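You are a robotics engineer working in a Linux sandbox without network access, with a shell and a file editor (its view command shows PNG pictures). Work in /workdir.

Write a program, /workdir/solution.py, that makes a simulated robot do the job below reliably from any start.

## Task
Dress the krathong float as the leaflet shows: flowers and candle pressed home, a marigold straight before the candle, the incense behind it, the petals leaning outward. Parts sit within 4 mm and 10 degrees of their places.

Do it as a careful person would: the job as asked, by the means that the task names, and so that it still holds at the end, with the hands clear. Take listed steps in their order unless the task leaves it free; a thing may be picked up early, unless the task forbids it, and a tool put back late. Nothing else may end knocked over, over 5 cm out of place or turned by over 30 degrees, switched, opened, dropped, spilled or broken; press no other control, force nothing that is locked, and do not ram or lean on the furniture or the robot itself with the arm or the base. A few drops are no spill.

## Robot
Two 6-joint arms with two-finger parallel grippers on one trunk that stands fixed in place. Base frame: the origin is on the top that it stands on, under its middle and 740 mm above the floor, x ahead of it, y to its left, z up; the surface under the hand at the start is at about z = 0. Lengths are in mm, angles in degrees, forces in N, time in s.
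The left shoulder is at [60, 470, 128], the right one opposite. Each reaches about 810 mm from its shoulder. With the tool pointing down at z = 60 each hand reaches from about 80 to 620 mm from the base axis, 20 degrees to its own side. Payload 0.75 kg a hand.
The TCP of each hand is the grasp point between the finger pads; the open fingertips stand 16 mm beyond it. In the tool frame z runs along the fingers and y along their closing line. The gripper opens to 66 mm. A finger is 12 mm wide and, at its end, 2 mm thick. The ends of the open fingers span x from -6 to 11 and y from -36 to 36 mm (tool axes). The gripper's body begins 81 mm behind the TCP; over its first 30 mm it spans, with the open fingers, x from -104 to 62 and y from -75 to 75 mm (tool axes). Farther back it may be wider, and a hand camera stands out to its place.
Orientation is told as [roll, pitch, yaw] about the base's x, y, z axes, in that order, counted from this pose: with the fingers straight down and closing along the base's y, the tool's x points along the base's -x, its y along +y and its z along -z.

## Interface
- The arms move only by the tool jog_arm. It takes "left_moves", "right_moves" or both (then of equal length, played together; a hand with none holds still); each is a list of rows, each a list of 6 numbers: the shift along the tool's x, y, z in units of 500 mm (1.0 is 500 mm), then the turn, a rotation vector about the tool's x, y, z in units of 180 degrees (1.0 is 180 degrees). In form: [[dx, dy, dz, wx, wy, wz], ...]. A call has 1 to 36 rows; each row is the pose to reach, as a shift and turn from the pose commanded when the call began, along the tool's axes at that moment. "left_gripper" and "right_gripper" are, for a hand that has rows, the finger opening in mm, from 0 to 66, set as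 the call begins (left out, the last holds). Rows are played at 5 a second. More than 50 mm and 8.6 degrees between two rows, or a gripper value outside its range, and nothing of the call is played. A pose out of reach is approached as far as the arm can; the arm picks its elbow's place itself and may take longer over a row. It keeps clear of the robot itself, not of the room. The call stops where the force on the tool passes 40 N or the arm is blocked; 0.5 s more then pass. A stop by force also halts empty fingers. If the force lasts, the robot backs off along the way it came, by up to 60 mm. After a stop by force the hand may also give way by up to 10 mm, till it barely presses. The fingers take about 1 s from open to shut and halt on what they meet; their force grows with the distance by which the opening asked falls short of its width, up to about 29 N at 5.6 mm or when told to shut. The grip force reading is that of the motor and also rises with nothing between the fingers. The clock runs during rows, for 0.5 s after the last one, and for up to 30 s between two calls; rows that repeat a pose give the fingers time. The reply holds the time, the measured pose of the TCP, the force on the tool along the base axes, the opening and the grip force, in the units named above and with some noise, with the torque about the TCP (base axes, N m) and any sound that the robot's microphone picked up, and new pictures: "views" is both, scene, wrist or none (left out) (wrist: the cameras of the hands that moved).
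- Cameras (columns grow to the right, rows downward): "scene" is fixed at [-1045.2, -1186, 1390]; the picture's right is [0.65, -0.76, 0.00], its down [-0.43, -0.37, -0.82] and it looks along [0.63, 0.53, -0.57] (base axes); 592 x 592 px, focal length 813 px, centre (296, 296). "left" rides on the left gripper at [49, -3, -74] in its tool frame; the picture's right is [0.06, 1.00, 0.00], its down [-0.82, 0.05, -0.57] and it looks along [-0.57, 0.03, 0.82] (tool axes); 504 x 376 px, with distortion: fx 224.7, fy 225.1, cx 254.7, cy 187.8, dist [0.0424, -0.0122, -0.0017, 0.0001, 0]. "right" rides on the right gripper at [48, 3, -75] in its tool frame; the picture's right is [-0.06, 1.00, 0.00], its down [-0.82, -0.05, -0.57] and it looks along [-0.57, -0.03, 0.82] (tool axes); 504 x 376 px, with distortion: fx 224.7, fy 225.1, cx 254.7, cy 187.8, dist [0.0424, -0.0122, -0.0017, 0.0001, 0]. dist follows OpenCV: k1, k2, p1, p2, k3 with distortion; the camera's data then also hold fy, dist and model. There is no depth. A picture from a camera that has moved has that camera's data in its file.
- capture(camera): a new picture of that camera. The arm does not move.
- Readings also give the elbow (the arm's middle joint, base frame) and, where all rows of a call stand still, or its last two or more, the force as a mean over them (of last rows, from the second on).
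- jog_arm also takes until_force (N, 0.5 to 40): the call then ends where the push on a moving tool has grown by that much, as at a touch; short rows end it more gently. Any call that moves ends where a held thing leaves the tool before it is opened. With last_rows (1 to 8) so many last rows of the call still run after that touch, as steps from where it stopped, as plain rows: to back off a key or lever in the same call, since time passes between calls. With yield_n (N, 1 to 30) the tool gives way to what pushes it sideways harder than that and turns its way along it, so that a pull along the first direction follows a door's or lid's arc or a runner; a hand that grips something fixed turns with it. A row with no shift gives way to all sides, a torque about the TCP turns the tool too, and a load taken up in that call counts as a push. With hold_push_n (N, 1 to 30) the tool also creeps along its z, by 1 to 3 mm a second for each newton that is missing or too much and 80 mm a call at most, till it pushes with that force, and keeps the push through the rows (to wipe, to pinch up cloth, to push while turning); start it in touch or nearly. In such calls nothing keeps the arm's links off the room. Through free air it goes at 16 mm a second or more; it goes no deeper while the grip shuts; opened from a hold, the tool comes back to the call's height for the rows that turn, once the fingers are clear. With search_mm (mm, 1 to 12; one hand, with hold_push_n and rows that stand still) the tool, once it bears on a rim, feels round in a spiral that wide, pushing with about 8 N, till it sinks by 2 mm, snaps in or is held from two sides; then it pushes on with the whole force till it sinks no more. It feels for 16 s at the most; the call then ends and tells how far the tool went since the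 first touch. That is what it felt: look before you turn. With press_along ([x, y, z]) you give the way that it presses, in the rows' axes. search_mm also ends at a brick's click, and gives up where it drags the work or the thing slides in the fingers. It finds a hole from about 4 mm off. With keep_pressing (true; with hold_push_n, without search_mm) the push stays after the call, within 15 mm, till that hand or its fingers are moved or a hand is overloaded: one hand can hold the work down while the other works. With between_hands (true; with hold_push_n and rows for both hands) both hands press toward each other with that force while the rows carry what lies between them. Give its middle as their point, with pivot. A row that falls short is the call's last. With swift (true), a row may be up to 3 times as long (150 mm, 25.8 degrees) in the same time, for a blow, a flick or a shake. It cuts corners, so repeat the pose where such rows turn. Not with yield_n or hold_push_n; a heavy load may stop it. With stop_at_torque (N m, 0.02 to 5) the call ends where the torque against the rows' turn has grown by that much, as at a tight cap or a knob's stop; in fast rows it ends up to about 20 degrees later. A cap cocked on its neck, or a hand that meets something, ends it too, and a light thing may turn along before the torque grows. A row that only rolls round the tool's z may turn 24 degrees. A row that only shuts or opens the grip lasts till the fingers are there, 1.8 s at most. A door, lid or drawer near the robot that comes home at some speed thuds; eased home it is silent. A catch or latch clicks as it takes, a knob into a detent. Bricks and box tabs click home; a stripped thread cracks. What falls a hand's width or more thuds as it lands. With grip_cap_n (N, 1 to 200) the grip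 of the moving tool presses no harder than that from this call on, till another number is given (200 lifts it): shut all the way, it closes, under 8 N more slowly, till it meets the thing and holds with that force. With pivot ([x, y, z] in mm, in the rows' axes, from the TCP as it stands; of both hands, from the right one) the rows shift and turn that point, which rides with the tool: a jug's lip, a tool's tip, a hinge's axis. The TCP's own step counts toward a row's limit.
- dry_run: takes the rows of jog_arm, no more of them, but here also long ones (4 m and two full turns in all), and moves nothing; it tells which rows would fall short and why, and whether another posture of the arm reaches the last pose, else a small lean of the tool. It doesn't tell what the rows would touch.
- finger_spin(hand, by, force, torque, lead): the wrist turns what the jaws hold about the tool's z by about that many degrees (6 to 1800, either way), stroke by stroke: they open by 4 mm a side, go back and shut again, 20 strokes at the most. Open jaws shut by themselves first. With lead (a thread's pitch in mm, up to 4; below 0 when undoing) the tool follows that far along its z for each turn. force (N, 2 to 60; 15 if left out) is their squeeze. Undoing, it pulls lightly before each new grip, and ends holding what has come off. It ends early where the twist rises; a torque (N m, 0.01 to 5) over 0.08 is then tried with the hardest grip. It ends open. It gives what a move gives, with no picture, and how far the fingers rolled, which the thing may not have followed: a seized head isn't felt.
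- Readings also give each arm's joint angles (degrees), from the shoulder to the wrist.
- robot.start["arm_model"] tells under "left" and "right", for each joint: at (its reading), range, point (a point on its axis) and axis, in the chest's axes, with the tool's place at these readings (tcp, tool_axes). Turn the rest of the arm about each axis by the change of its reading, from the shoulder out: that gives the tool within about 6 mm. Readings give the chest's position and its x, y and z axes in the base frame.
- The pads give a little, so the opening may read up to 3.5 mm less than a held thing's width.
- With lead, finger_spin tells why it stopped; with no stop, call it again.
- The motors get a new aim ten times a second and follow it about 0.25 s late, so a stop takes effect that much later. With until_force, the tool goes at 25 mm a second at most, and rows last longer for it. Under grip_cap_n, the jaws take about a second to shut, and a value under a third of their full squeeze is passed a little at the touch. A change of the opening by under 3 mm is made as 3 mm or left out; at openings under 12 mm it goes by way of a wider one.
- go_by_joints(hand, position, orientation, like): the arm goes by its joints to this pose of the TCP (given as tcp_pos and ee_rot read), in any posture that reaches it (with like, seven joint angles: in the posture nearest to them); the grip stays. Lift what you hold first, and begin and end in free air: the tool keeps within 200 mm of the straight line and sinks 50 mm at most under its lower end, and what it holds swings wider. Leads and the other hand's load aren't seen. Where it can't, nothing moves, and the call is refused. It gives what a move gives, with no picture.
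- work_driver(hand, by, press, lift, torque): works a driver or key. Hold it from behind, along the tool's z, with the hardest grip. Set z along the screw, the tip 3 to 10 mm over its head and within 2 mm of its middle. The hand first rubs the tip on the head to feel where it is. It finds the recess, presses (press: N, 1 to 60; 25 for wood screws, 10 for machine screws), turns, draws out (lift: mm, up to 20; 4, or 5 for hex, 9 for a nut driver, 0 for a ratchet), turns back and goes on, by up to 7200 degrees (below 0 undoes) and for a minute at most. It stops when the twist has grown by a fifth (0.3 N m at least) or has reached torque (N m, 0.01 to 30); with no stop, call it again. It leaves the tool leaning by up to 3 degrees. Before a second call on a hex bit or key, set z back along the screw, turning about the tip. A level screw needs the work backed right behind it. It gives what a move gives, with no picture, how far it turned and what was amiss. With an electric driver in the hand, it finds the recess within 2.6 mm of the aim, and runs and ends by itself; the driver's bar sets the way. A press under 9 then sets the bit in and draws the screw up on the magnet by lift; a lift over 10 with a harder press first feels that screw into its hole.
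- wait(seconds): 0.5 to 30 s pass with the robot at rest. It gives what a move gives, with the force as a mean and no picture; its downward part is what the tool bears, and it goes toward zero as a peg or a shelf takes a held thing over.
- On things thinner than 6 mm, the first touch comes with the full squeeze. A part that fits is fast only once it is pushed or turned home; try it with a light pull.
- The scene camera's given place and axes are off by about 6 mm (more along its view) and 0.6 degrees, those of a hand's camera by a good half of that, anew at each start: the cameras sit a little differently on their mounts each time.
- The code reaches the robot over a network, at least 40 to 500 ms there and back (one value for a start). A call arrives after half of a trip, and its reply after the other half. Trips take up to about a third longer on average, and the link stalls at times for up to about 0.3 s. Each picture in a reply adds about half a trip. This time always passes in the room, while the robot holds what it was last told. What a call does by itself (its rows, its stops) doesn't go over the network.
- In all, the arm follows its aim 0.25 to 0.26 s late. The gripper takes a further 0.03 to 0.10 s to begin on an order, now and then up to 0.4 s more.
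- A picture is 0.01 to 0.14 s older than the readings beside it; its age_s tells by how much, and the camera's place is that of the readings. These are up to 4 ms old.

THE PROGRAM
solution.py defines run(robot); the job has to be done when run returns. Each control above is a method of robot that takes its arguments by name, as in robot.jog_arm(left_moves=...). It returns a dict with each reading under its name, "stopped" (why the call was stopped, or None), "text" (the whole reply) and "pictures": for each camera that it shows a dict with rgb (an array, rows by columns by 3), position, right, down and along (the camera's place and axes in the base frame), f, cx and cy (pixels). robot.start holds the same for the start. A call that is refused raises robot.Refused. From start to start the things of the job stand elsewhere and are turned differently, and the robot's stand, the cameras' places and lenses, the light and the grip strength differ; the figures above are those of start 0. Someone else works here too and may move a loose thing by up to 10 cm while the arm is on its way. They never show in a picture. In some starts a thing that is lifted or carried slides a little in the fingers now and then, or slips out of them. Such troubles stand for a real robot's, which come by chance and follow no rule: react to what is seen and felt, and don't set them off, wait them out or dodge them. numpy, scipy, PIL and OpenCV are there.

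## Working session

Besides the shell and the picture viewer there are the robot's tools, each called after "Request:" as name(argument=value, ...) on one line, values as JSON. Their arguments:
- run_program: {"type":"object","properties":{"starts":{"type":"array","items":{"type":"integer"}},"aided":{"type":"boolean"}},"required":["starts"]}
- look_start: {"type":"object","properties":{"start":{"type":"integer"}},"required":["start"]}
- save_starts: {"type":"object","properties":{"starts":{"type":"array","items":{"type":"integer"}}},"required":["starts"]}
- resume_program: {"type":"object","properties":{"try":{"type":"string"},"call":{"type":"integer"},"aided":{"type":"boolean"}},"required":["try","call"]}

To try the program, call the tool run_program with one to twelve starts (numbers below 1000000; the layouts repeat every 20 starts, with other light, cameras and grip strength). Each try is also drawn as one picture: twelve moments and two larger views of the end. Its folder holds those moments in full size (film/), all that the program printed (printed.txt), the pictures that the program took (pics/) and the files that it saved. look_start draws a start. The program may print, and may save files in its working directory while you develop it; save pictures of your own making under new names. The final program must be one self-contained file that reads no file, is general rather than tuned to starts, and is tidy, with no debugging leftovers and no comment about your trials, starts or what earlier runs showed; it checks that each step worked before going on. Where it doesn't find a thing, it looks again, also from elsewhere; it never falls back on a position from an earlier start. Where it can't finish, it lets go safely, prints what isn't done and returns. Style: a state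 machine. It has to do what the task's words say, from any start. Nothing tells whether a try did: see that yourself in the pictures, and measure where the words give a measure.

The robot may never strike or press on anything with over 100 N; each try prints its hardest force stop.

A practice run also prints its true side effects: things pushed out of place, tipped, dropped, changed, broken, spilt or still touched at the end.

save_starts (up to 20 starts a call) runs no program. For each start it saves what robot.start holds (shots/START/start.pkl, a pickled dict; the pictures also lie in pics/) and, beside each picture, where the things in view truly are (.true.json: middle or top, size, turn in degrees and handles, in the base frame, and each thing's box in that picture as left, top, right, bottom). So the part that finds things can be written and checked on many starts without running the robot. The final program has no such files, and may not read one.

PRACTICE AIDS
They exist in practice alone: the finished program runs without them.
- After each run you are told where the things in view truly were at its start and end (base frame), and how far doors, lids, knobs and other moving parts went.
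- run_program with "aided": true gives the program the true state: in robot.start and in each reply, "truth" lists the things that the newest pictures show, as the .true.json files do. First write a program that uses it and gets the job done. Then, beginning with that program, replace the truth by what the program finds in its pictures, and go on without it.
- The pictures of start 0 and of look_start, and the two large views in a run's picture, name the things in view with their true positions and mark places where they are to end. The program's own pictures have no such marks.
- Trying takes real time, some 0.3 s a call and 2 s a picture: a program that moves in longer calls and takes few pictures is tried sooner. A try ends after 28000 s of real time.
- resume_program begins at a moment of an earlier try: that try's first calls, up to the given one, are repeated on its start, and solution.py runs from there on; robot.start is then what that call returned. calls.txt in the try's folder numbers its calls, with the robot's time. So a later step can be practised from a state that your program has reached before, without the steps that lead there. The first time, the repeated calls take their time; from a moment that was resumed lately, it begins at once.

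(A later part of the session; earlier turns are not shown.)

Request:
run_program(starts=[700,701,702,703,704,705,706,707,708,709,710,711])

```text
start 700: the program ran to its end; ended at 1092 s after 601 calls; force stops 0; side effects: none; picture: runs/063_start700/film.png
truly, at the start (base frame, mm): banana trunk slice middle [354.0, 21.0, 18.0], turned -28.0 degrees; folded leaf petal middle [256.0, 347.0, 28.0], turned 93.0 degrees; folded leaf petal middle [244.0, 240.0, 50.0], turned -90.0 degrees; folded leaf petal middle [302.0, 330.0, 50.0], turned -90.0 degrees; folded leaf petal middle [302.0, 240.0, 50.0], turned -90.0 degrees; folded leaf petal middle [360.0, 330.0, 50.0], turned -90.0 degrees; folded leaf petal middle [360.0, 240.0, 50.0], turned -90.0 degrees; folded leaf petal middle [418.0, 330.0, 50.0], turned -90.0 degrees; folded leaf petal middle [418.0, 240.0, 50.0], turned -90.0 degrees; incense stick middle [360.0, -359.0, 74.0], turned -61.0 degrees; incense stick middle [404.0, -335.0, 74.0], turned -61.0 degrees; incense stick middle [447.0, -311.0, 74.0], turned -61.0 degrees; marigold flower middle [241.0, -152.0, 28.0], turned -98.0 degrees; globe amaranth flower middle [233.0, -207.0, 27.0], turned -98.0 degrees; marigold flower middle [296.0, -160.0, 28.0], turned -98.0 degrees; globe amaranth flower middle [288.0, -215.0, 27.0], turned -98.0 degrees
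truly, at the end (base frame, mm): banana trunk slice middle [222.0, 94.0, 18.0], turned -32.0 degrees; folded leaf petal middle [273.0, 24.0, 60.0], turned 36.0 degrees; folded leaf petal middle [207.0, 8.0, 60.0], turned -9.0 degrees; folded leaf petal middle [308.0, 79.0, 60.0], turned 81.0 degrees; folded leaf petal middle [152.0, 43.0, 60.0], turned -54.0 degrees; folded leaf petal middle [293.0, 144.0, 60.0], turned 126.0 degrees; folded leaf petal middle [136.0, 107.0, 60.0], turned -99.0 degrees; folded leaf petal middle [236.0, 179.0, 60.0], turned 171.0 degrees; folded leaf petal middle [171.0, 164.0, 60.0], turned -144.0 degrees; incense stick middle [217.0, 113.0, 84.0], turned 171.0 degrees; incense stick middle [231.0, 108.0, 84.0], turned -39.0 degrees; incense stick middle [246.0, 92.0, 84.0], turned -8.0 degrees; marigold flower middle [177.0, 122.0, 38.0], turned -108.0 degrees; globe amaranth flower middle [274.0, 106.0, 37.0], turned -109.0 degrees; marigold flower middle [267.0, 66.0, 38.0], turned 50.0 degrees; globe amaranth flower middle [234.0, 42.0, 37.0], turned 25.0 degrees

start 701: the program ran to its end; ended at 955 s after 558 calls; force stops 0; side effects: none; picture: runs/063_start701/film.png
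truly, at the start (base frame, mm): banana trunk slice middle [243.0, 61.0, 18.0], turned 148.0 degrees; folded leaf petal middle [273.0, 422.0, 50.0], turned -115.0 degrees; folded leaf petal middle [235.0, 340.0, 50.0], turned -115.0 degrees; folded leaf petal middle [326.0, 398.0, 50.0], turned -115.0 degrees; folded leaf petal middle [288.0, 316.0, 50.0], turned -115.0 degrees; folded leaf petal middle [379.0, 373.0, 50.0], turned -115.0 degrees; folded leaf petal middle [341.0, 291.0, 50.0], turned -115.0 degrees; folded leaf petal middle [431.0, 349.0, 50.0], turned -115.0 degrees; folded leaf petal middle [393.0, 267.0, 50.0], turned -115.0 degrees; incense stick middle [252.0, -302.0, 74.0], turned -79.0 degrees; incense stick middle [301.0, -293.0, 74.0], turned -79.0 degrees; incense stick middle [350.0, -283.0, 74.0], turned -79.0 degrees; marigold flower middle [194.0, -130.0, 28.0], turned -83.0 degrees; globe amaranth flower middle [201.0, -184.0, 27.0], turned -83.0 degrees; marigold flower middle [249.0, -123.0, 28.0], turned -83.0 degrees; globe amaranth flower middle [256.0, -177.0, 27.0], turned -83.0 degrees
truly, at the end (base frame, mm): banana trunk slice middle [231.0, 112.0, 18.0], turned 147.0 degrees; folded leaf petal middle [215.0, 27.0, 60.0], turned -11.0 degrees; folded leaf petal middle [159.0, 63.0, 60.0], turned -56.0 degrees; folded leaf petal middle [279.0, 40.0, 60.0], turned 34.0 degrees; folded leaf petal middle [145.0, 128.0, 60.0], turned -101.0 degrees; folded leaf petal middle [316.0, 95.0, 60.0], turned 79.0 degrees; folded leaf petal middle [182.0, 184.0, 60.0], turned -146.0 degrees; folded leaf petal middle [303.0, 160.0, 60.0], turned 124.0 degrees; folded leaf petal middle [248.0, 197.0, 60.0], turned 169.0 degrees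; incense stick middle [241.0, 89.0, 84.0], turned 164.0 degrees; incense stick middle [218.0, 93.0, 84.0], turned 139.0 degrees; incense stick middle [211.0, 115.0, 84.0], turned 55.0 degrees; marigold flower middle [260.0, 156.0, 38.0], turned -144.0 degrees; globe amaranth flower middle [179.0, 102.0, 37.0], turned 126.0 degrees; marigold flower middle [202.0, 68.0, 38.0], turned -128.0 degrees; globe amaranth flower middle [241.0, 60.0, 37.0], turned 119.0 degrees

start 702: the program ran to its end; ended at 1027 s after 640 calls; force stops 0; side effects: none; picture: runs/063_start702/film.png
truly, at the start (base frame, mm): banana trunk slice middle [270.0, 68.0, 18.0], turned 80.0 degrees; folded leaf petal middle [181.0, 343.0, 50.0], turned -101.0 degrees; folded leaf petal middle [165.0, 254.0, 50.0], turned -101.0 degrees; folded leaf petal middle [239.0, 332.0, 50.0], turned -101.0 degrees; folded leaf petal middle [222.0, 243.0, 50.0], turned -101.0 degrees; folded leaf petal middle [296.0, 321.0, 50.0], turned -101.0 degrees; folded leaf petal middle [279.0, 233.0, 50.0], turned -101.0 degrees; folded leaf petal middle [353.0, 311.0, 50.0], turned -101.0 degrees; folded leaf petal middle [336.0, 222.0, 50.0], turned -101.0 degrees; incense stick middle [259.0, -296.0, 74.0], turned -67.0 degrees; incense stick middle [305.0, -277.0, 74.0], turned -67.0 degrees; incense stick middle [351.0, -257.0, 74.0], turned -67.0 degrees; marigold flower middle [258.0, -122.0, 28.0], turned -89.0 degrees; globe amaranth flower middle [259.0, -177.0, 27.0], turned -89.0 degrees; marigold flower middle [313.0, -121.0, 28.0], turned -89.0 degrees; globe amaranth flower middle [314.0, -176.0, 27.0], turned -89.0 degrees
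truly, at the end (base frame, mm): banana trunk slice middle [208.0, 90.0, 18.0], turned 69.0 degrees; folded leaf petal middle [315.0, 476.0, 3.0], turned 163.0 degrees; folded leaf petal middle [271.0, 31.0, 60.0], turned 47.0 degrees; folded leaf petal middle [148.0, 27.0, 60.0], turned -43.0 degrees; folded leaf petal middle [121.0, 87.0, 60.0], turned -88.0 degrees; folded leaf petal middle [145.0, 150.0, 60.0], turned -133.0 degrees; folded leaf petal middle [295.0, 93.0, 60.0], turned 92.0 degrees; folded leaf petal middle [267.0, 154.0, 60.0], turned 137.0 degrees; folded leaf petal middle [205.0, 177.0, 60.0], turned -178.0 degrees; incense stick middle [190.0, 81.0, 84.0], turned 97.0 degrees; incense stick middle [187.0, 97.0, 84.0], turned 69.0 degrees; incense stick middle [200.0, 110.0, 84.0], turned 2.0 degrees; marigold flower middle [227.0, 140.0, 38.0], turned 173.0 degrees; globe amaranth flower middle [230.0, 42.0, 37.0], turned 124.0 degrees; marigold flower middle [158.0, 109.0, 38.0], turned 79.0 degrees; globe amaranth flower middle [256.0, 112.0, 37.0], turned 95.0 degrees
Not done: 1 x petal not set in the slice.
Gave up: the slice is not where it was.

start 703: the program ran to its end; ended at 946 s after 568 calls; force stops 0; side effects: none; picture: runs/063_start703/film.png
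truly, at the start (base frame, mm): banana trunk slice middle [201.0, 23.0, 18.0], turned 131.0 degrees; folded leaf petal middle [147.0, 294.0, 50.0], turned -73.0 degrees; folded leaf petal middle [173.0, 208.0, 50.0], turned -73.0 degrees; folded leaf petal middle [203.0, 311.0, 50.0], turned -73.0 degrees; folded leaf petal middle [229.0, 225.0, 50.0], turned -73.0 degrees; folded leaf petal middle [258.0, 328.0, 50.0], turned -73.0 degrees; folded leaf petal middle [284.0, 241.0, 50.0], turned -73.0 degrees; folded leaf petal middle [314.0, 344.0, 50.0], turned -73.0 degrees; folded leaf petal middle [340.0, 258.0, 50.0], turned -73.0 degrees; incense stick middle [269.0, -354.0, 74.0], turned -91.0 degrees; incense stick middle [319.0, -355.0, 74.0], turned -91.0 degrees; incense stick middle [369.0, -356.0, 74.0], turned -91.0 degrees; marigold flower middle [141.0, -176.0, 28.0], turned -89.0 degrees; globe amaranth flower middle [141.0, -231.0, 27.0], turned -89.0 degrees; marigold flower middle [196.0, -175.0, 28.0], turned -89.0 degrees; globe amaranth flower middle [196.0, -230.0, 27.0], turned -89.0 degrees
truly, at the end (base frame, mm): banana trunk slice middle [215.0, 87.0, 18.0], turned 116.0 degrees; folded leaf petal middle [158.0, 21.0, 60.0], turned -41.0 degrees; folded leaf petal middle [150.0, 144.0, 60.0], turned -131.0 degrees; folded leaf petal middle [280.0, 30.0, 60.0], turned 49.0 degrees; folded leaf petal middle [220.0, 0.0, 60.0], turned 4.0 degrees; folded leaf petal middle [128.0, 81.0, 60.0], turned -86.0 degrees; folded leaf petal middle [301.0, 93.0, 60.0], turned 94.0 degrees; folded leaf petal middle [209.0, 173.0, 60.0], turned -176.0 degrees; folded leaf petal middle [272.0, 152.0, 60.0], turned 139.0 degrees; incense stick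 middle [208.0, 66.0, 84.0], turned -116.0 degrees; incense stick middle [201.0, 80.0, 84.0], turned -154.0 degrees; incense stick middle [200.0, 96.0, 84.0], turned 154.0 degrees; marigold flower middle [191.0, 134.0, 38.0], turned -140.0 degrees; globe amaranth flower middle [265.0, 70.0, 37.0], turned -115.0 degrees; marigold flower middle [238.0, 39.0, 38.0], turned 64.0 degrees; globe amaranth flower middle [164.0, 104.0, 37.0], turned -1.0 degrees

start 704: the program ran to its end; ended at 920 s after 576 calls; force stops 0; side effects: none; picture: runs/063_start704/film.png
truly, at the start (base frame, mm): banana trunk slice middle [357.0, 110.0, 18.0], turned -7.0 degrees; folded leaf petal middle [154.0, 364.0, 50.0], turned -73.0 degrees; folded leaf petal middle [180.0, 277.0, 50.0], turned -73.0 degrees; folded leaf petal middle [210.0, 380.0, 50.0], turned -73.0 degrees; folded leaf petal middle [236.0, 294.0, 50.0], turned -73.0 degrees; folded leaf petal middle [266.0, 397.0, 50.0], turned -73.0 degrees; folded leaf petal middle [291.0, 310.0, 50.0], turned -73.0 degrees; folded leaf petal middle [321.0, 413.0, 50.0], turned -73.0 degrees; folded leaf petal middle [347.0, 327.0, 50.0], turned -73.0 degrees; incense stick middle [262.0, -271.0, 74.0], turned -100.0 degrees; incense stick middle [312.0, -279.0, 74.0], turned -100.0 degrees; incense stick middle [361.0, -288.0, 74.0], turned -100.0 degrees; marigold flower middle [248.0, -35.0, 28.0], turned -113.0 degrees; globe amaranth flower middle [226.0, -86.0, 27.0], turned -113.0 degrees; marigold flower middle [298.0, -56.0, 28.0], turned -113.0 degrees; globe amaranth flower middle [277.0, -107.0, 27.0], turned -113.0 degrees
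truly, at the end (base frame, mm): banana trunk slice middle [250.0, 120.0, 18.0], turned -27.0 degrees; folded leaf petal middle [243.0, 33.0, 60.0], turned -4.0 degrees; folded leaf petal middle [163.0, 126.0, 60.0], turned -94.0 degrees; folded leaf petal middle [184.0, 63.0, 60.0], turned -49.0 degrees; folded leaf petal middle [337.0, 113.0, 60.0], turned 86.0 degrees; folded leaf petal middle [306.0, 54.0, 60.0], turned 41.0 degrees; folded leaf petal middle [193.0, 185.0, 60.0], turned -139.0 degrees; folded leaf petal middle [257.0, 206.0, 60.0], turned 176.0 degrees; folded leaf petal middle [316.0, 176.0, 60.0], turned 131.0 degrees; incense stick middle [273.0, 126.0, 84.0], turned -162.0 degrees; incense stick middle [257.0, 141.0, 84.0], turned -154.0 degrees; incense stick middle [243.0, 138.0, 84.0], turned 130.0 degrees; marigold flower middle [226.0, 73.0, 38.0], turned -116.0 degrees; globe amaranth flower middle [300.0, 136.0, 37.0], turned 168.0 degrees; marigold flower middle [203.0, 144.0, 38.0], turned 22.0 degrees; globe amaranth flower middle [200.0, 103.0, 37.0], turned -52.0 degrees

start 705: the program ran to its end; ended at 905 s after 560 calls; force stops 0; side effects: none; picture: runs/063_start705/film.png
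truly, at the start (base frame, mm): banana trunk slice middle [375.0, 156.0, 18.0], turned 167.0 degrees; folded leaf petal middle [217.0, 412.0, 50.0], turned -82.0 degrees; folded leaf petal middle [230.0, 323.0, 50.0], turned -82.0 degrees; folded leaf petal middle [274.0, 420.0, 50.0], turned -82.0 degrees; folded leaf petal middle [287.0, 331.0, 50.0], turned -82.0 degrees; folded leaf petal middle [331.0, 429.0, 50.0], turned -82.0 degrees; folded leaf petal middle [345.0, 340.0, 50.0], turned -82.0 degrees; folded leaf petal middle [389.0, 437.0, 50.0], turned -82.0 degrees; folded leaf petal middle [402.0, 348.0, 50.0], turned -82.0 degrees; incense stick middle [314.0, -248.0, 74.0], turned -85.0 degrees; incense stick middle [364.0, -244.0, 74.0], turned -85.0 degrees; incense stick middle [414.0, -240.0, 74.0], turned -85.0 degrees; marigold flower middle [283.0, -42.0, 28.0], turned -94.0 degrees; globe amaranth flower middle [279.0, -97.0, 27.0], turned -94.0 degrees; marigold flower middle [338.0, -45.0, 28.0], turned -94.0 degrees; globe amaranth flower middle [334.0, -100.0, 27.0], turned -94.0 degrees
truly, at the end (base frame, mm): banana trunk slice middle [272.0, 124.0, 18.0], turned 141.0 degrees; folded leaf petal middle [248.0, 41.0, 60.0], turned -16.0 degrees; folded leaf petal middle [314.0, 48.0, 60.0], turned 29.0 degrees; folded leaf petal middle [196.0, 82.0, 60.0], turned -61.0 degrees; folded leaf petal middle [231.0, 200.0, 60.0], turned -151.0 degrees; folded leaf petal middle [355.0, 99.0, 60.0], turned 74.0 degrees; folded leaf petal middle [349.0, 165.0, 60.0], turned 119.0 degrees; folded leaf petal middle [189.0, 148.0, 60.0], turned -106.0 degrees; folded leaf petal middle [297.0, 207.0, 60.0], turned 164.0 degrees; incense stick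 middle [249.0, 129.0, 84.0], turned 71.0 degrees; incense stick middle [276.0, 106.0, 84.0], turned -106.0 degrees; incense stick middle [262.0, 113.0, 84.0], turned -122.0 degrees; marigold flower middle [239.0, 83.0, 38.0], turned -67.0 degrees; globe amaranth flower middle [267.0, 177.0, 37.0], turned 109.0 degrees; marigold flower middle [314.0, 91.0, 38.0], turned -74.0 degrees; globe amaranth flower middle [220.0, 118.0, 37.0], turned -64.0 degrees

start 706: the program ran to its end; ended at 998 s after 595 calls; force stops 0; side effects: none; picture: runs/063_start706/film.png
truly, at the start (base frame, mm): banana trunk slice middle [344.0, 40.0, 18.0], turned 107.0 degrees; folded leaf petal middle [152.0, 329.0, 50.0], turned -93.0 degrees; folded leaf petal middle [147.0, 239.0, 50.0], turned -93.0 degrees; folded leaf petal middle [210.0, 326.0, 50.0], turned -93.0 degrees; folded leaf petal middle [205.0, 236.0, 50.0], turned -93.0 degrees; folded leaf petal middle [267.0, 323.0, 50.0], turned -93.0 degrees; folded leaf petal middle [263.0, 233.0, 50.0], turned -93.0 degrees; folded leaf petal middle [325.0, 319.0, 50.0], turned -93.0 degrees; folded leaf petal middle [321.0, 230.0, 50.0], turned -93.0 degrees; incense stick middle [243.0, -327.0, 74.0], turned -78.0 degrees; incense stick middle [292.0, -317.0, 74.0], turned -78.0 degrees; incense stick middle [341.0, -306.0, 74.0], turned -78.0 degrees; marigold flower middle [238.0, -151.0, 28.0], turned -89.0 degrees; globe amaranth flower middle [239.0, -206.0, 27.0], turned -89.0 degrees; marigold flower middle [293.0, -150.0, 28.0], turned -89.0 degrees; globe amaranth flower middle [294.0, -205.0, 27.0], turned -89.0 degrees
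truly, at the end (base frame, mm): banana trunk slice middle [282.0, 87.0, 18.0], turned 127.0 degrees; folded leaf petal middle [238.0, 12.0, 60.0], turned -31.0 degrees; folded leaf petal middle [208.0, 132.0, 60.0], turned -121.0 degrees; folded leaf petal middle [304.0, 3.0, 60.0], turned 14.0 degrees; folded leaf petal middle [366.0, 109.0, 60.0], turned 104.0 degrees; folded leaf petal middle [198.0, 66.0, 60.0], turned -76.0 degrees; folded leaf petal middle [261.0, 171.0, 60.0], turned -166.0 degrees; folded leaf petal middle [356.0, 42.0, 60.0], turned 59.0 degrees; folded leaf petal middle [327.0, 161.0, 60.0], turned 149.0 degrees; incense stick middle [280.0, 67.0, 84.0], turned -79.0 degrees; incense stick middle [268.0, 71.0, 84.0], turned -122.0 degrees; incense stick middle [264.0, 97.0, 84.0], turned 179.0 degrees; marigold flower middle [324.0, 118.0, 38.0], turned 113.0 degrees; globe amaranth flower middle [229.0, 94.0, 37.0], turned 89.0 degrees; marigold flower middle [239.0, 55.0, 38.0], turned 97.0 degrees; globe amaranth flower middle [274.0, 34.0, 37.0], turned 11.0 degrees

start 707: the program ran to its end; ended at 874 s after 582 calls; force stops 0; side effects: none; picture: runs/063_start707/film.png
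truly, at the start (base frame, mm): banana trunk slice middle [326.0, 93.0, 18.0], turned 166.0 degrees; folded leaf petal middle [258.0, 414.0, 50.0], turned -105.0 degrees; folded leaf petal middle [235.0, 327.0, 50.0], turned -105.0 degrees; folded leaf petal middle [314.0, 399.0, 50.0], turned -105.0 degrees; folded leaf petal middle [291.0, 312.0, 50.0], turned -105.0 degrees; folded leaf petal middle [370.0, 384.0, 50.0], turned -105.0 degrees; folded leaf petal middle [347.0, 297.0, 50.0], turned -105.0 degrees; folded leaf petal middle [426.0, 369.0, 50.0], turned -105.0 degrees; folded leaf petal middle [403.0, 282.0, 50.0], turned -105.0 degrees; incense stick middle [335.0, -301.0, 74.0], turned -69.0 degrees; incense stick middle [381.0, -283.0, 74.0], turned -69.0 degrees; incense stick middle [428.0, -265.0, 74.0], turned -69.0 degrees; marigold flower middle [271.0, -130.0, 28.0], turned -85.0 degrees; globe amaranth flower middle [275.0, -185.0, 27.0], turned -85.0 degrees; marigold flower middle [326.0, -126.0, 28.0], turned -85.0 degrees; globe amaranth flower middle [330.0, -181.0, 27.0], turned -85.0 degrees
truly, at the end (base frame, mm): banana trunk slice middle [230.0, 109.0, 18.0], turned 162.0 degrees; folded leaf petal middle [236.0, 22.0, 60.0], turned 5.0 degrees; folded leaf petal middle [174.0, 42.0, 60.0], turned -40.0 degrees; folded leaf petal middle [296.0, 52.0, 60.0], turned 50.0 degrees; folded leaf petal middle [316.0, 116.0, 60.0], turned 95.0 degrees; folded leaf petal middle [143.0, 101.0, 60.0], turned -85.0 degrees; folded leaf petal middle [163.0, 165.0, 60.0], turned -130.0 degrees; folded leaf petal middle [286.0, 175.0, 60.0], turned 140.0 degrees; folded leaf petal middle [223.0, 196.0, 60.0], turned -175.0 degrees;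 incense stick middle [240.0, 90.0, 84.0], turned 97.0 degrees; incense stick middle [225.0, 94.0, 84.0], turned 8.0 degrees; incense stick middle [205.0, 102.0, 84.0], turned -33.0 degrees; marigold flower middle [246.0, 159.0, 38.0], turned -145.0 degrees; globe amaranth flower middle [205.0, 156.0, 37.0], turned 139.0 degrees; marigold flower middle [213.0, 58.0, 38.0], turned -152.0 degrees; globe amaranth flower middle [277.0, 133.0, 37.0], turned 90.0 degrees

start 708: the program ran to its end; ended at 972 s after 550 calls; force stops 0; side effects: none; picture: runs/063_start708/film.png
truly, at the start (base frame, mm): banana trunk slice middle [422.0, 144.0, 18.0], turned -174.0 degrees; folded leaf petal middle [300.0, 496.0, 50.0], turned -126.0 degrees; folded leaf petal middle [246.0, 423.0, 50.0], turned -126.0 degrees; folded leaf petal middle [346.0, 461.0, 50.0], turned -126.0 degrees; folded leaf petal middle [293.0, 389.0, 50.0], turned -126.0 degrees; folded leaf petal middle [393.0, 427.0, 50.0], turned -126.0 degrees; folded leaf petal middle [340.0, 354.0, 50.0], turned -126.0 degrees; folded leaf petal middle [440.0, 393.0, 50.0], turned -126.0 degrees; folded leaf petal middle [386.0, 320.0, 50.0], turned -126.0 degrees; incense stick middle [319.0, -236.0, 74.0], turned -89.0 degrees; incense stick middle [369.0, -236.0, 74.0], turned -89.0 degrees; incense stick middle [419.0, -235.0, 74.0], turned -89.0 degrees; marigold flower middle [179.0, -83.0, 28.0], turned -70.0 degrees; globe amaranth flower middle [197.0, -135.0, 27.0], turned -70.0 degrees; marigold flower middle [230.0, -65.0, 28.0], turned -70.0 degrees; globe amaranth flower middle [249.0, -117.0, 27.0], turned -70.0 degrees
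truly, at the end (base frame, mm): banana trunk slice middle [238.0, 110.0, 18.0], turned 171.0 degrees; folded leaf petal middle [154.0, 89.0, 60.0], turned -76.0 degrees; folded leaf petal middle [194.0, 35.0, 60.0], turned -31.0 degrees; folded leaf petal middle [323.0, 131.0, 60.0], turned 104.0 degrees; folded leaf petal middle [260.0, 26.0, 60.0], turned 14.0 degrees; folded leaf petal middle [218.0, 194.0, 60.0], turned -166.0 degrees; folded leaf petal middle [313.0, 65.0, 60.0], turned 59.0 degrees; folded leaf petal middle [284.0, 184.0, 60.0], turned 149.0 degrees; folded leaf petal middle [164.0, 155.0, 60.0], turned -121.0 degrees; incense stick middle [255.0, 99.0, 84.0], turned 66.0 degrees; incense stick middle [232.0, 91.0, 84.0], turned -16.0 degrees; incense stick middle [220.0, 99.0, 84.0], turned -16.0 degrees; marigold flower middle [246.0, 162.0, 38.0], turned -177.0 degrees; globe amaranth flower middle [281.0, 141.0, 37.0], turned -173.0 degrees; marigold flower middle [230.0, 57.0, 38.0], turned 28.0 degrees; globe amaranth flower middle [207.0, 153.0, 37.0], turned 52.0 degrees

start 709: the program ran to its end; ended at 877 s after 545 calls; force stops 0; side effects: none; picture: runs/063_start709/film.png
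truly, at the start (base frame, mm): banana trunk slice middle [207.0, 30.0, 18.0], turned 23.0 degrees; folded leaf petal middle [203.0, 334.0, 50.0], turned -101.0 degrees; folded leaf petal middle [243.0, 234.0, 50.0], turned -101.0 degrees; folded leaf petal middle [317.0, 312.0, 50.0], turned -101.0 degrees; folded leaf petal middle [300.0, 224.0, 50.0], turned -101.0 degrees; folded leaf petal middle [374.0, 302.0, 50.0], turned -101.0 degrees; folded leaf petal middle [357.0, 213.0, 50.0], turned -101.0 degrees; incense stick middle [201.0, -312.0, 74.0], turned -91.0 degrees; incense stick middle [251.0, -313.0, 74.0], turned -91.0 degrees; incense stick middle [301.0, -313.0, 74.0], turned -91.0 degrees; marigold flower middle [179.0, -183.0, 28.0], turned -74.0 degrees; globe amaranth flower middle [194.0, -236.0, 27.0], turned -74.0 degrees; marigold flower middle [232.0, -168.0, 28.0], turned -74.0 degrees; globe amaranth flower middle [247.0, -221.0, 27.0], turned -74.0 degrees; marigold flower middle [285.0, -153.0, 28.0], turned -74.0 degrees; globe amaranth flower middle [300.0, -206.0, 27.0], turned -74.0 degrees
truly, at the end (base frame, mm): banana trunk slice middle [224.0, 99.0, 18.0], turned 23.0 degrees; folded leaf petal middle [226.0, 12.0, 60.0], turned 1.0 degrees; folded leaf petal middle [286.0, 38.0, 60.0], turned 46.0 degrees; folded leaf petal middle [163.0, 36.0, 60.0], turned -44.0 degrees; folded leaf petal middle [310.0, 100.0, 60.0], turned 91.0 degrees; folded leaf petal middle [137.0, 97.0, 60.0], turned -89.0 degrees; folded leaf petal middle [161.0, 159.0, 60.0], turned -134.0 degrees; folded leaf petal middle [222.0, 186.0, 60.0], turned -179.0 degrees; folded leaf petal middle [284.0, 161.0, 60.0], turned 136.0 degrees; incense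 stick middle [204.0, 99.0, 84.0], turned 130.0 degrees; incense stick middle [219.0, 119.0, 84.0], turned 86.0 degrees; incense stick middle [238.0, 120.0, 84.0], turned 100.0 degrees; marigold flower middle [272.0, 120.0, 38.0], turned -145.0 degrees; globe amaranth flower middle [273.0, 79.0, 37.0], turned -103.0 degrees; marigold flower middle [245.0, 50.0, 38.0], turned 93.0 degrees; globe amaranth flower middle [204.0, 49.0, 37.0], turned 46.0 degrees

start 710: the program ran to its end; ended at 1006 s after 570 calls; force stops 0; side effects: none; picture: runs/063_start710/film.png
truly, at the start (base frame, mm): banana trunk slice middle [222.0, -13.0, 18.0], turned 89.0 degrees; folded leaf petal middle [328.0, 276.0, 50.0], turned -99.0 degrees; folded leaf petal middle [314.0, 187.0, 50.0], turned -99.0 degrees; folded leaf petal middle [385.0, 268.0, 50.0], turned -99.0 degrees; folded leaf petal middle [372.0, 179.0, 50.0], turned -99.0 degrees; folded leaf petal middle [442.0, 259.0, 50.0], turned -99.0 degrees; folded leaf petal middle [429.0, 170.0, 50.0], turned -99.0 degrees; folded leaf petal middle [500.0, 250.0, 50.0], turned -99.0 degrees; folded leaf petal middle [486.0, 161.0, 50.0], turned -99.0 degrees; incense stick middle [368.0, -368.0, 74.0], turned -63.0 degrees; incense stick middle [413.0, -346.0, 74.0], turned -63.0 degrees; incense stick middle [458.0, -323.0, 74.0], turned -63.0 degrees; marigold flower middle [282.0, -180.0, 28.0], turned -79.0 degrees; globe amaranth flower middle [293.0, -234.0, 27.0], turned -79.0 degrees; marigold flower middle [336.0, -169.0, 28.0], turned -79.0 degrees; globe amaranth flower middle [347.0, -223.0, 27.0], turned -79.0 degrees
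truly, at the end (base frame, mm): banana trunk slice middle [144.0, 169.0, 18.0], turned 74.0 degrees; folded leaf petal middle [58.0, 159.0, 60.0], turned -83.0 degrees; folded leaf petal middle [213.0, 116.0, 60.0], turned 52.0 degrees; folded leaf petal middle [198.0, 237.0, 60.0], turned 142.0 degrees; folded leaf petal middle [231.0, 179.0, 60.0], turned 97.0 degrees; folded leaf petal middle [134.0, 256.0, 60.0], turned -173.0 degrees; folded leaf petal middle [76.0, 223.0, 60.0], turned -128.0 degrees; folded leaf petal middle [154.0, 83.0, 60.0], turned 7.0 degrees; folded leaf petal middle [91.0, 101.0, 60.0], turned -38.0 degrees; incense stick middle [124.0, 156.0, 84.0], turned 128.0 degrees; incense stick middle [122.0, 175.0, 84.0], turned 82.0 degrees; incense stick middle [140.0, 193.0, 84.0], turned 52.0 degrees; marigold flower middle [159.0, 220.0, 38.0], turned 178.0 degrees; globe amaranth flower middle [190.0, 195.0, 37.0], turned 99.0 degrees; marigold flower middle [93.0, 184.0, 38.0], turned -4.0 degrees; globe amaranth flower middle [118.0, 216.0, 37.0], turned -43.0 degrees

start 711: the program ran to its end; ended at 953 s after 561 calls; force stops 0; side effects: none; picture: runs/063_start711/film.png
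truly, at the start (base frame, mm): banana trunk slice middle [365.0, 4.0, 18.0], turned -77.0 degrees; folded leaf petal middle [261.0, 366.0, 50.0], turned -109.0 degrees; folded leaf petal middle [231.0, 281.0, 50.0], turned -109.0 degrees; folded leaf petal middle [315.0, 347.0, 50.0], turned -109.0 degrees; folded leaf petal middle [285.0, 262.0, 50.0], turned -109.0 degrees; folded leaf petal middle [370.0, 327.0, 50.0], turned -109.0 degrees; folded leaf petal middle [340.0, 242.0, 50.0], turned -109.0 degrees; folded leaf petal middle [425.0, 308.0, 50.0], turned -109.0 degrees; folded leaf petal middle [395.0, 223.0, 50.0], turned -109.0 degrees; incense stick middle [323.0, -354.0, 74.0], turned -96.0 degrees; incense stick middle [373.0, -359.0, 74.0], turned -96.0 degrees; marigold flower middle [167.0, -167.0, 28.0], turned -92.0 degrees; marigold flower middle [222.0, -170.0, 28.0], turned -92.0 degrees; globe amaranth flower middle [220.0, -225.0, 27.0], turned -92.0 degrees; marigold flower middle [277.0, -172.0, 28.0], turned -92.0 degrees; globe amaranth flower middle [275.0, -227.0, 27.0], turned -92.0 degrees
truly, at the end (base frame, mm): banana trunk slice middle [200.0, 72.0, 18.0], turned -99.0 degrees; folded leaf petal middle [154.0, -2.0, 60.0], turned -31.0 degrees; folded leaf petal middle [220.0, -13.0, 60.0], turned 14.0 degrees; folded leaf petal middle [115.0, 51.0, 60.0], turned -76.0 degrees; folded leaf petal middle [125.0, 117.0, 60.0], turned -121.0 degrees; folded leaf petal middle [284.0, 92.0, 60.0], turned 104.0 degrees; folded leaf petal middle [179.0, 156.0, 60.0], turned -166.0 degrees; folded leaf petal middle [245.0, 146.0, 60.0], turned 149.0 degrees; incense stick middle [211.0, 89.0, 84.0], turned 118.0 degrees; incense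 stick middle [216.0, 66.0, 84.0], turned 107.0 degrees; incense stick middle [212.0, 55.0, 84.0], turned 44.0 degrees; marigold flower middle [252.0, 64.0, 38.0], turned 92.0 degrees; globe amaranth flower middle [168.0, 115.0, 37.0], turned 53.0 degrees; marigold flower middle [147.0, 80.0, 38.0], turned -136.0 degrees; globe amaranth flower middle [157.0, 40.0, 37.0], turned -172.0 degrees; marigold flower middle [208.0, 124.0, 38.0], turned 69.0 degrees
```

View /workdir/runs/063_start702/film.png

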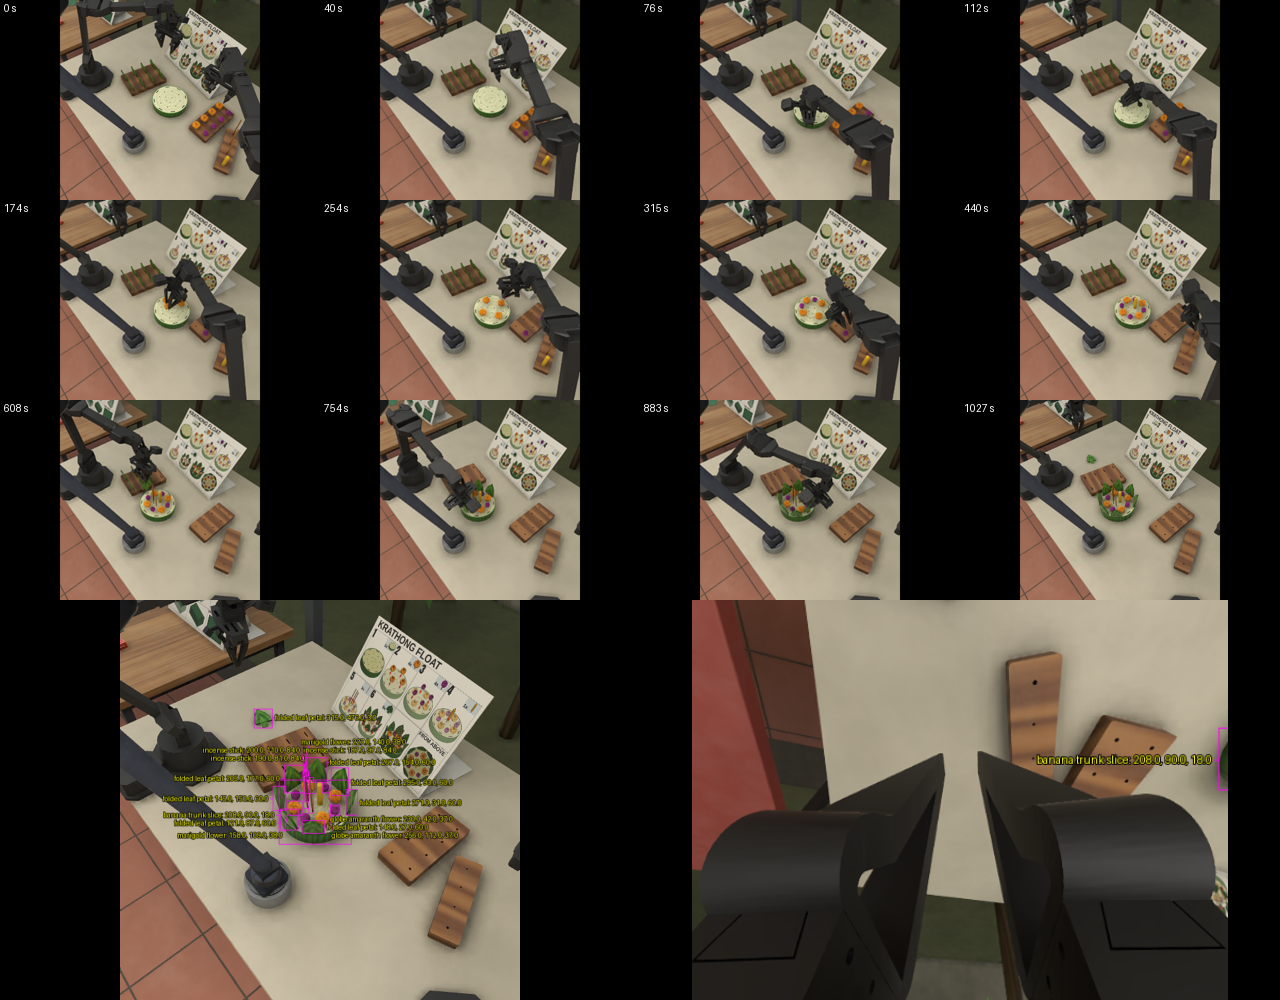

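```bash
cd /workdir
ls runs/063_start702/pics | tail -25 | tr '\n' ' '; tail -100 runs/063_start702/calls.txt | cut -c1-40 | awk '{printf "%s | ", $0}'; cat src/f_things.py
```

```text
655_left.png 659_left.json 659_left.png 661_left.json 661_left.png 663_left.json 663_left.png 666_left.json 666_left.png 670_left.json 670_left.png 672_left.json 672_left.png 675_left.json 675_left.png 678_left.json 678_left.png 682_left.json 682_left.png 684_left.json 684_left.png 686_left.json 686_left.png 689_left.json 689_left.png 541 830.4 s jog_arm | 542 832.0 s jog_arm | 543 832.0 s capture | 544 837.7 s jog_arm | 545 837.9 s capture | 546 839.5 s jog_arm | 547 842.5 s jog_arm | 548 844.9 s jog_arm | 549 846.5 s jog_arm | 550 853.0 s jog_arm | 551 857.4 s jog_arm | 552 857.5 s capture | 553 859.2 s jog_arm | 554 859.2 s capture | 555 861.4 s jog_arm | 556 862.8 s jog_arm | 557 862.9 s capture | 558 865.0 s jog_arm | 559 866.6 s jog_arm | 560 871.6 s jog_arm | 561 871.7 s capture | 562 877.6 s jog_arm | 563 877.6 s capture | 564 879.4 s jog_arm | 565 879.5 s capture | 566 881.5 s jog_arm | 567 883.1 s jog_arm | 568 883.1 s capture | 569 885.4 s jog_arm | 570 886.9 s jog_arm | 571 892.0 s jog_arm | 572 892.1 s capture | 573 897.9 s jog_arm | 574 898.0 s capture | 575 899.8 s jog_arm | 576 899.9 s capture | 577 902.2 s jog_arm | 578 903.4 s jog_arm | 579 903.5 s capture | 580 905.8 s jog_arm | 581 907.4 s jog_arm | 582 912.6 s jog_arm | 583 912.7 s capture | 584 918.8 s jog_arm | 585 918.9 s capture | 586 921.0 s jog_arm | 587 921.0 s capture | 588 923.1 s jog_arm | 589 924.5 s jog_arm | 590 924.6 s capture | 591 927.0 s jog_arm | 592 928.6 s jog_arm | 593 933.7 s jog_arm | 594 933.7 s capture | 595 939.6 s jog_arm | 596 939.7 s capture | 597 941.6 s jog_arm | 598 941.6 s capture | 599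 943.7 s jog_arm | 600 945.1 s jog_arm | 601 945.2 s capture | 602 947.5 s jog_arm | 603 949.0 s jog_arm | 604 954.2 s jog_arm | 605 954.2 s capture | 606 960.3 s jog_arm | 607 960.4 s capture | 608 962.5 s jog_arm | 609 962.5 s capture | 610 964.7 s jog_arm | 611 966.1 s jog_arm | 612 966.1 s capture | 613 968.4 s jog_arm | 614 970.0 s jog_arm | 615 975.1 s jog_arm | 616 975.2 s capture | 617 981.0 s jog_arm | 618 981.1 s capture | 619 983.0 s jog_arm | 620 983.0 s capture | 621 985.3 s jog_arm | 622 986.7 s jog_arm | 623 986.7 s capture | 624 988.9 s jog_arm | 625 990.5 s jog_arm | 626 995.5 s jog_arm | 627 995.6 s capture | 628 1001.7 s jog_arm | 629 1001.7 s capture | 630 1003.5 s jog_arm | 631 1003.6 s capture | 632 1005.6 s jog_arm | 633 1007.0 s jog_arm | 634 1007.0 s capture | 635 1015.2 s jog_arm | 636 1017.4 s jog_arm | 637 1019.4 s jog_arm | 638 1020.8 s jog_arm | 639 1022.7 s jog_arm | 640 1026.5 s jog_arm | # ---------------------------------------------------------------- the slice and the racks

SLICE_RADIUS, SLICE_TOP, RACK_TOP = 89.0, 36.0, 26.0
HEAD_WEIGHT, RIM_WEIGHT, SLOT_WEIGHT, HOLE_WEIGHT = 0.02, 0.15, 0.4, 10.0
GRID_STEP, GRID_CORNER, GRID_SIZE = 3.0, vec(-30.0, -620.0), (230, 420)


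def plan_view(views, score, height):
    """The views' scores laid out on a level plane, as seen from above."""
    cells = np.stack(np.meshgrid(*map(np.arange, GRID_SIZE), indexing="ij"), -1) * GRID_STEP + GRID_CORNER
    points = np.dstack([cells, np.full(GRID_SIZE, height)])
    total, seen = np.zeros(GRID_SIZE, np.float32), np.zeros(GRID_SIZE, np.float32)
    for view in views:
        pixels = view.project(points).astype(np.float32)
        steep = (view.pose[2, 3] - height) / np.linalg.norm(points - view.pose[:3, 3], axis=2)
        weight = view.shows(pixels) * ramp(steep, 0.3, 0.8) * cv2.remap(1 - view.mask("black"), pixels, None, 1)
        total += weight * cv2.remap(score(view), pixels, None, 1)
        seen += weight
    return total / np.maximum(seen, 0.5)


class Thing:
    """Something loose that stands flat on the table."""

    pose, neighbours = None, ()
    margins, least = (8, 26), 0.15      # the band round it that should not have its colours, and the score to beat

    def covers(self, point):
        return self.pose is not None and self.distance(apply(inverse(self.pose), point)) < 0

    def candidates(self, views, count=3):
        """The poses at which the thing's footprint best covers its colours."""
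        chart = plan_view(views, self.score, self.top)
        cells = (np.stack(np.mgrid[-55:56, -55:56], -1) * GRID_STEP).reshape(-1, 2)
        scores = []
        for yaw in self.yaws:
            gap = self.distance(apply(rot_z(-yaw), np.c_[cells, np.zeros(len(cells))])).reshape(111, 111)
            stamp = (gap < -2) - 0.7 * ((gap > self.margins[0]) & (gap < self.margins[1]))
            scores.append(cv2.filter2D(chart, -1, stamp / (gap < -2).sum(), borderType=cv2.BORDER_CONSTANT))
        best, yaws = np.max(scores, axis=0), np.argmax(scores, axis=0)
        for _ in range(count):
            cell = np.unravel_index(best.argmax(), best.shape)
            if best[cell] > self.least:
                yield flat(*(GRID_CORNER + GRID_STEP * vec(*cell)), self.yaws[yaws[cell]])
            cv2.circle(best, (int(cell[1]), int(cell[0])), 12, -9.0, -1)

    def fit(self, hand, view, guess, slack, reaches, match=None):
        spread = vec(slack, slack, view.doubt[0], view.doubt[1], view.doubt[1], slack / 2)
        return Fit(view, guess, lambda pose, reach: (match or self.match)(view, pose, reach), spread, reaches,
                   shift(hand.true(view.read)[:3, 3]))

    def track(self, hand, view):
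        """Find the thing in a new view, where it was or wherever it has been moved to."""
        if self.pose is not None:
            for slack, reaches in ((3.0, (6, 3, 2)), (8.0, (20, 10, 4, 2))):
                if self.accept(hand, view, self.settle(hand, view, self.pose, slack, reaches)):
                    return True
        for rough in self.candidates([view]):
            guess = self.refine(hand, view, rough)
            if guess is not None and self.accept(hand, view, self.settle(hand, view, guess, 10.0, (12, 6, 3, 2))):
                return True
        return False

    def settle(self, hand, view, guess, slack, reaches):
        return self.fit(hand, view, guess, slack, reaches)

    def accept(self, hand, view, fit):
        if not self.agrees(view, fit) or any(other.covers(fit.pose[:3, 3]) for other in self.neighbours):
            return False
        self.pose = hand.level(view, fit.pose)
        note(self.name, self.pose[:2, 3], round(heading(self.pose[:, 0]), 1), 'trim', hand.trim[2:5], 'n', fit.count, 'doubt', fit.doubt.round(2).tolist())
        return True


class Seat:
    """A hole or slot in the slice; its x points outward, and it takes one kind of part."""

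    def __init__(self, kind, pose):
        self.kind, self.pose, self.part = kind, raised(pose, SLICE_TOP), None
        self.doubtful = False       # whether its part was left without proof that it is home
        mouth = box(1.7, 10.55, 0, 0)[[0, 2, 6, 4]] if kind == "petal" else ring(2.32, 0)
        self.mouth, self.home = apply(self.pose, mouth), self.pose @ shift(0, 0, -KINDS[kind].depth)


class Slice(Thing):
    """The banana trunk slice. The candle's front is toward its -y."""

    name, top, yaws = "slice", SLICE_TOP, [0.0]
    handles = ring(77, SLICE_TOP, 8)        # where fingertips may press on it to draw it
    surface = np.vstack([ring(radius, SLICE_TOP, int(0.8 * radius)) for radius in np.arange(9.0, 90.0, 8.0)]
                        + [ring(SLICE_RADIUS, height, 60) for height in (12, 24)])

    def __init__(self):
        self.seats = [Seat(("marigold", "amaranth")[k % 2], rot_z(45 * k) @ shift(53, 0, 0)) for k in range(8)]
        self.seats += [Seat("candle", shift(0, -13, 0))]
        self.seats += [Seat("incense", shift(x, y, 0)) for x, y in ((18, 12), (0, 19), (-18, 12))]
        self.seats += [Seat("petal", rot_z(22.5 + 45 * k) @ shift(79, 0, 0)) for k in range(8)]

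    def distance(self, points):
        return np.linalg.norm(points[..., :2], axis=-1) - SLICE_RADIUS

    def score(self, view):
        cream = view.mask("cream")
        return cream - 0.6 * view.mask("cloth") * (1 - cream) - view.mask("wood")

    def parts(self):
        return [seat.part for seat in self.seats if seat.part]

    def free(self, view, pose):
        """A mask of what shows past the hand and the parts that stand in the slice."""
        return view.free_of([apply(pose @ part.local, part.kind.body) for part in self.parts()])

    def rim(self, view, pose, free):
        points, normals = silhouette(view, apply(pose, ring(SLICE_RADIUS - 2.5, SLICE_TOP, 90)), 5)
        shown = view.in_sight(points, free)
        return points[shown], normals[shown]

    def slot_edges(self, view, pose, free):
        edges = [np.hstack(silhouette(view, apply(pose, seat.mouth), 2.0)) for seat in self.seats
                 if seat.kind == "petal" and not seat.part and view.shows(view.project(apply(pose, seat.mouth))).any()]
        edges = np.vstack(edges + [np.zeros((0, 5))])
        edges = edges[view.in_sight(edges[:, :3], free)]
        return edges[:, :3], -edges[:, 3:]

    def match_rim(self, view, pose, reach):
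        return weighted(trace_shade(view, *self.rim(view, pose, self.free(view, pose)), reach, (-9, -0.08)), RIM_WEIGHT)

    def match_holes(self, view, pose, reach):
        points, pixels, spots = [], [], view.spots()
        for seat in self.seats if len(spots) else []:
            mouth = view.project(apply(pose, seat.mouth))
            if seat.part or seat.kind == "petal" or not view.shows(mouth).all():
                continue
            middle, area = (pose @ seat.pose)[:3, 3], cv2.contourArea(mouth.astype(np.float32))
            misses = np.linalg.norm(spots[:, :2] - view.project(middle), axis=1)
            misses[np.abs(spots[:, 2] - area) > 0.3 * area + 5] = np.inf
            if misses.min() < reach:
                points.append(middle)
                pixels.append(spots[misses.argmin(), :2])
        return pin_down(np.reshape(points, (-1, 3)), np.reshape(pixels, (-1, 2)), HOLE_WEIGHT)

    def match(self, view, pose, reach):
        slots = trace_shade(view, *self.slot_edges(view, pose, self.free(view, pose)), reach, (-0.3, 0.3))
        heads = [weighted(part.match(view, pose @ part.local, max(reach, 4)), HEAD_WEIGHT)
                 for part in self.parts() if part.kind.snaps]
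        return np.vstack([self.match_holes(view, pose, reach), self.match_rim(view, pose, reach),
                          weighted(slots, SLOT_WEIGHT)] + heads)

    def settle(self, hand, view, guess, slack, reaches):
        """Much of the rim and the slots fits nearly as well when the slice is a little off, so try around that."""
        fit = self.fit(hand, view, guess, slack, reaches)
        middle = shift(difference(fit.pose, guess)[:3] * vec(1, 1, 0) * (slack > 5)) @ guess
        for _ in range(3):
            starts = [middle @ rot_z(turn) for turn in range(-16, 17, 4) if turn]
            starts += [shift(step) @ middle for step in np.vstack([ring(6, 0, 6), ring(12, 0, 9)])]
            best = max((self.fit(hand, view, start, slack, (8, 4, 2)) for start in starts), key=self.support)
            if self.support(best) < 1.1 * self.support(fit) + 2:
                break
            fit, middle = best, flat(*best.pose[:2, 3], heading(best.pose[:, 0]))
        return fit

    def support(self, fit):
        """How much of the picture bears a fit out."""
        worth = np.select([fit.rows[:, 7] == HEAD_WEIGHT, fit.rows[:, 7] == HOLE_WEIGHT], [0.5, 5.0], 1.0)
        return float(worth @ (np.abs(fit.misses) < 1.3))

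    def likeness(self, view, pose):
        """How many of the open holes and of the parts show where this pose has them."""
        holes = apply(pose, np.reshape([seat.pose[:3, 3] for seat in self.seats if not seat.part], (-1, 3)))
        gaps = np.linalg.norm(view.project(holes)[:, None] - view.spots()[:, :2], axis=2).min(axis=1, initial=999)
        gaps *= length(pose[:3, 3] - view.pose[:3, 3]) / view.focal
        return np.exp(-(gaps / 4) ** 2).sum() + sum(
            view.share(part.kind.colour, apply(pose @ part.local, part.kind.core)).mean() for part in self.parts())

    def refine(self, hand, view, guess):
        """Centre a rough pose by the rim and turn it the way that the view shows, unless that leaves doubt."""
        guess = self.fit(hand, view, guess, 15.0, (25, 12, 6, 3), self.match_rim).pose
        poses = [guess @ rot_z(yaw) for yaw in range(0, 360, 2)]
        as_before = [self.pose is not None and length(difference(pose, self.pose)[3:]) < 22 for pose in poses]
        merits = np.array([self.likeness(view, pose) for pose in poses]) + 0.4 * np.array(as_before)
        lead = merits.max() - np.roll(merits, -merits.argmax())[11:-10].max()
        only_slots_left = all(seat.part or seat.kind == "petal" for seat in self.seats)
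        note('lead', float(lead))
        return poses[merits.argmax()] if lead > (0.2 if only_slots_left else 0.9) else None

    def gapes(self, view, seat):
        """Whether a seat shows as a dark mark with bare slice all round it."""
        mouth, middle = apply(self.pose, seat.mouth), (self.pose @ seat.pose)[:3, 3]
        around = apply(self.pose @ seat.pose, ring(5.5, 0) * vec(1, 2.7 if seat.kind == "petal" else 1, 1))
        inside = np.median(sample(view.bright, view.project(0.7 * middle + 0.3 * mouth)))
        note('gape', float(inside), float(view.share("pale", around).mean()))
        return inside < 0.3 and view.share("pale", around).mean() > 0.55

    def agrees(self, view, fit):
        """The rim and the open holes and slots are where the fit expects them, and no other turn fits better."""
        rim = ((fit.rows[:, 7] == RIM_WEIGHT) & (np.abs(fit.misses) < 1.3)).sum()
        free = self.free(view, fit.pose)
        points, normals = self.rim(view, fit.pose, free)
        bare = (sample(view.mask("pale"), view.project(points) - 3 * normals) > 0.5).sum()
        middles = apply(fit.pose, [seat.pose[:3, 3] for seat in self.seats])
        wanted = view.in_sight(middles, cv2.erode(free, np.ones((5, 5), np.uint8))) & [not s.part for s in self.seats]
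        around = sample(cv2.dilate(view.bright, np.ones((11, 11), np.uint8)), view.project(middles))
        faintest = 0.72 + 0.18 * ramp(np.linalg.norm(middles - view.pose[:3, 3], axis=1), 150, 260)
        dark = sample(cv2.erode(view.bright, np.ones((5, 5), np.uint8)), view.project(middles)) < faintest * around
        turned = [self.likeness(view, fit.pose @ rot_z(yaw)) for yaw in range(0, 360, 45)]
        note('agree', self.support(fit), rim, bare, wanted.sum(), (wanted & ~dark).sum(), float(max(turned) - turned[0]))
        return (rim >= (0.25 if turned[0] > 4 else 0.45) * bare and self.support(fit) >= 30
                and (wanted & ~dark).sum() <= wanted.sum() // 6 and max(turned) < turned[0] + 1.5)


class Rack(Thing):
    """A wooden block with parts standing in it."""

    top, yaws = RACK_TOP, np.arange(-90.0, 90.0, 6.0)
    handles, shifted = np.array([[x, 0, RACK_TOP] for x in (-50, 0, 50)]), False

    def __init__(self, name, half, places):
        self.name, self.half = name, vec(*half)
        self.surface = np.array([[x, y, RACK_TOP] for x in np.linspace(-half[0], half[0], half[0] // 5 + 1)
                                 for y in np.linspace(-half[1], half[1], half[1] // 5 + 1)])
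        self.parts = [(Petal if kind == "petal" else Part)(kind, self, raised(place, RACK_TOP - KINDS[kind].depth))
                      for kind, place in places]

    def distance(self, points):
        return (np.abs(points[..., :2]) - self.half).max(axis=-1)

    def score(self, view):
        own = {part.kind.colour for part in self.parts}
        return view.mask("wood") - view.mask("cloth") + sum(view.mask(colour) * (1 if colour in own else -2)
                                                            for colour in ("orange", "purple", "green"))

    def outline(self, view, pose):
        points, normals = silhouette(view, apply(pose, box(*self.half, 0, RACK_TOP)))
        straight = (np.abs(apply(inverse(pose), points)[:, :2]) - self.half).min(axis=1) < -6
        return points[straight], normals[straight]

    def match(self, view, pose, reach):
        edges = weighted(trace(view, *self.outline(view, pose), "wood", reach, "cloth"), 0.5)
        return np.vstack([edges] + [part.match(view, pose @ part.local, reach) for part in self.parts
                                    if part.holder is self and self.pose is not None and reach < 25])

    def refine(self, hand, view, guess):
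        """Fit a rough pose by the edges and take the way round in which the parts show best."""
        guess = self.fit(hand, view, guess, 15.0, (25, 12, 6, 3)).pose
        return max((guess, guess @ rot_z(180)), key=lambda pose: self.parts_shown(view, pose))

    def parts_shown(self, view, pose):
        return sum(view.share(part.kind.colour, apply(pose @ part.local, part.kind.body)).mean()
                   for part in self.parts if part.holder is self and part.kind.name != "incense")

    def rise(self, view, point):
        """How far this point of the rack is surely off the table."""
        fit = Fit(view, self.pose, lambda pose, reach: self.match(view, pose, reach), vec(3, 3, 10, 4, 4, 2),
                  (20, 10, 4, 2), shift(point))
        note('rise', fit.change, fit.doubt, fit.count)
        return fit.change[2] - 2 * fit.doubt[2]

    def agrees(self, view, fit):
        """The edges fit in both directions, and no bare table shows inside them."""
        points, normals = self.outline(view, fit.pose)
        bare = (sample(view.mask("cloth"), view.project(points) - 4 * normals) > 0.5).sum()
        misses = np.abs(fit.misses[fit.rows[:, 7] == 0.5])
        count = (misses < 1.5).sum()
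        note('agree', count, len(misses), bare, fit.count, len(fit.misses))
        return count >= 15 and bare <= 0.1 * count and count > 0.7 * len(misses)


class Level(Thing):
    """A height at which a petal may lie flat. It also holds loose parts, in the base frame."""

    pose, yaws, margins, least = np.eye(4), np.arange(0.0, 360.0, 10.0), (3, 8), 0.8

    def __init__(self, height):
        self.top = height + 2.6

    def distance(self, points):
        half = np.interp(points[..., 0] + 25, *np.transpose(((-18, 10), (-0.1, 10)) + BLADE_OUTLINE))
        return np.maximum(np.abs(points[..., 1]) - half, np.abs(points[..., 0]) - 42.5)

    def score(self, view):
        return view.mask("green")

    def petal_at(self, place):
        return raised(place, self.top) @ shift(-25, 0, 0) @ rot_y(90) @ inverse(BLADE)


def make_racks():
    flowers = [(kind, shift(x, y, 0)) for kind, y in (("marigold", 27.5), ("amaranth", -27.5))
               for x in (-82.5, -27.5, 27.5, 82.5)]
    sticks = [("incense" if x > -75 else "candle", shift(x, 0, 0)) for x in (-75, -25, 25, 75)]
    petals = [("petal", flat(x + 1, y, 180) @ rot_y(3)) for x in (-87, -29, 29, 87) for y in (-45, 45)]
    return (Rack("flower rack", (105, 50), flowers), Rack("stick rack", (100, 30), sticks),
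            Rack("petal rack", (105, 75), petals))
```

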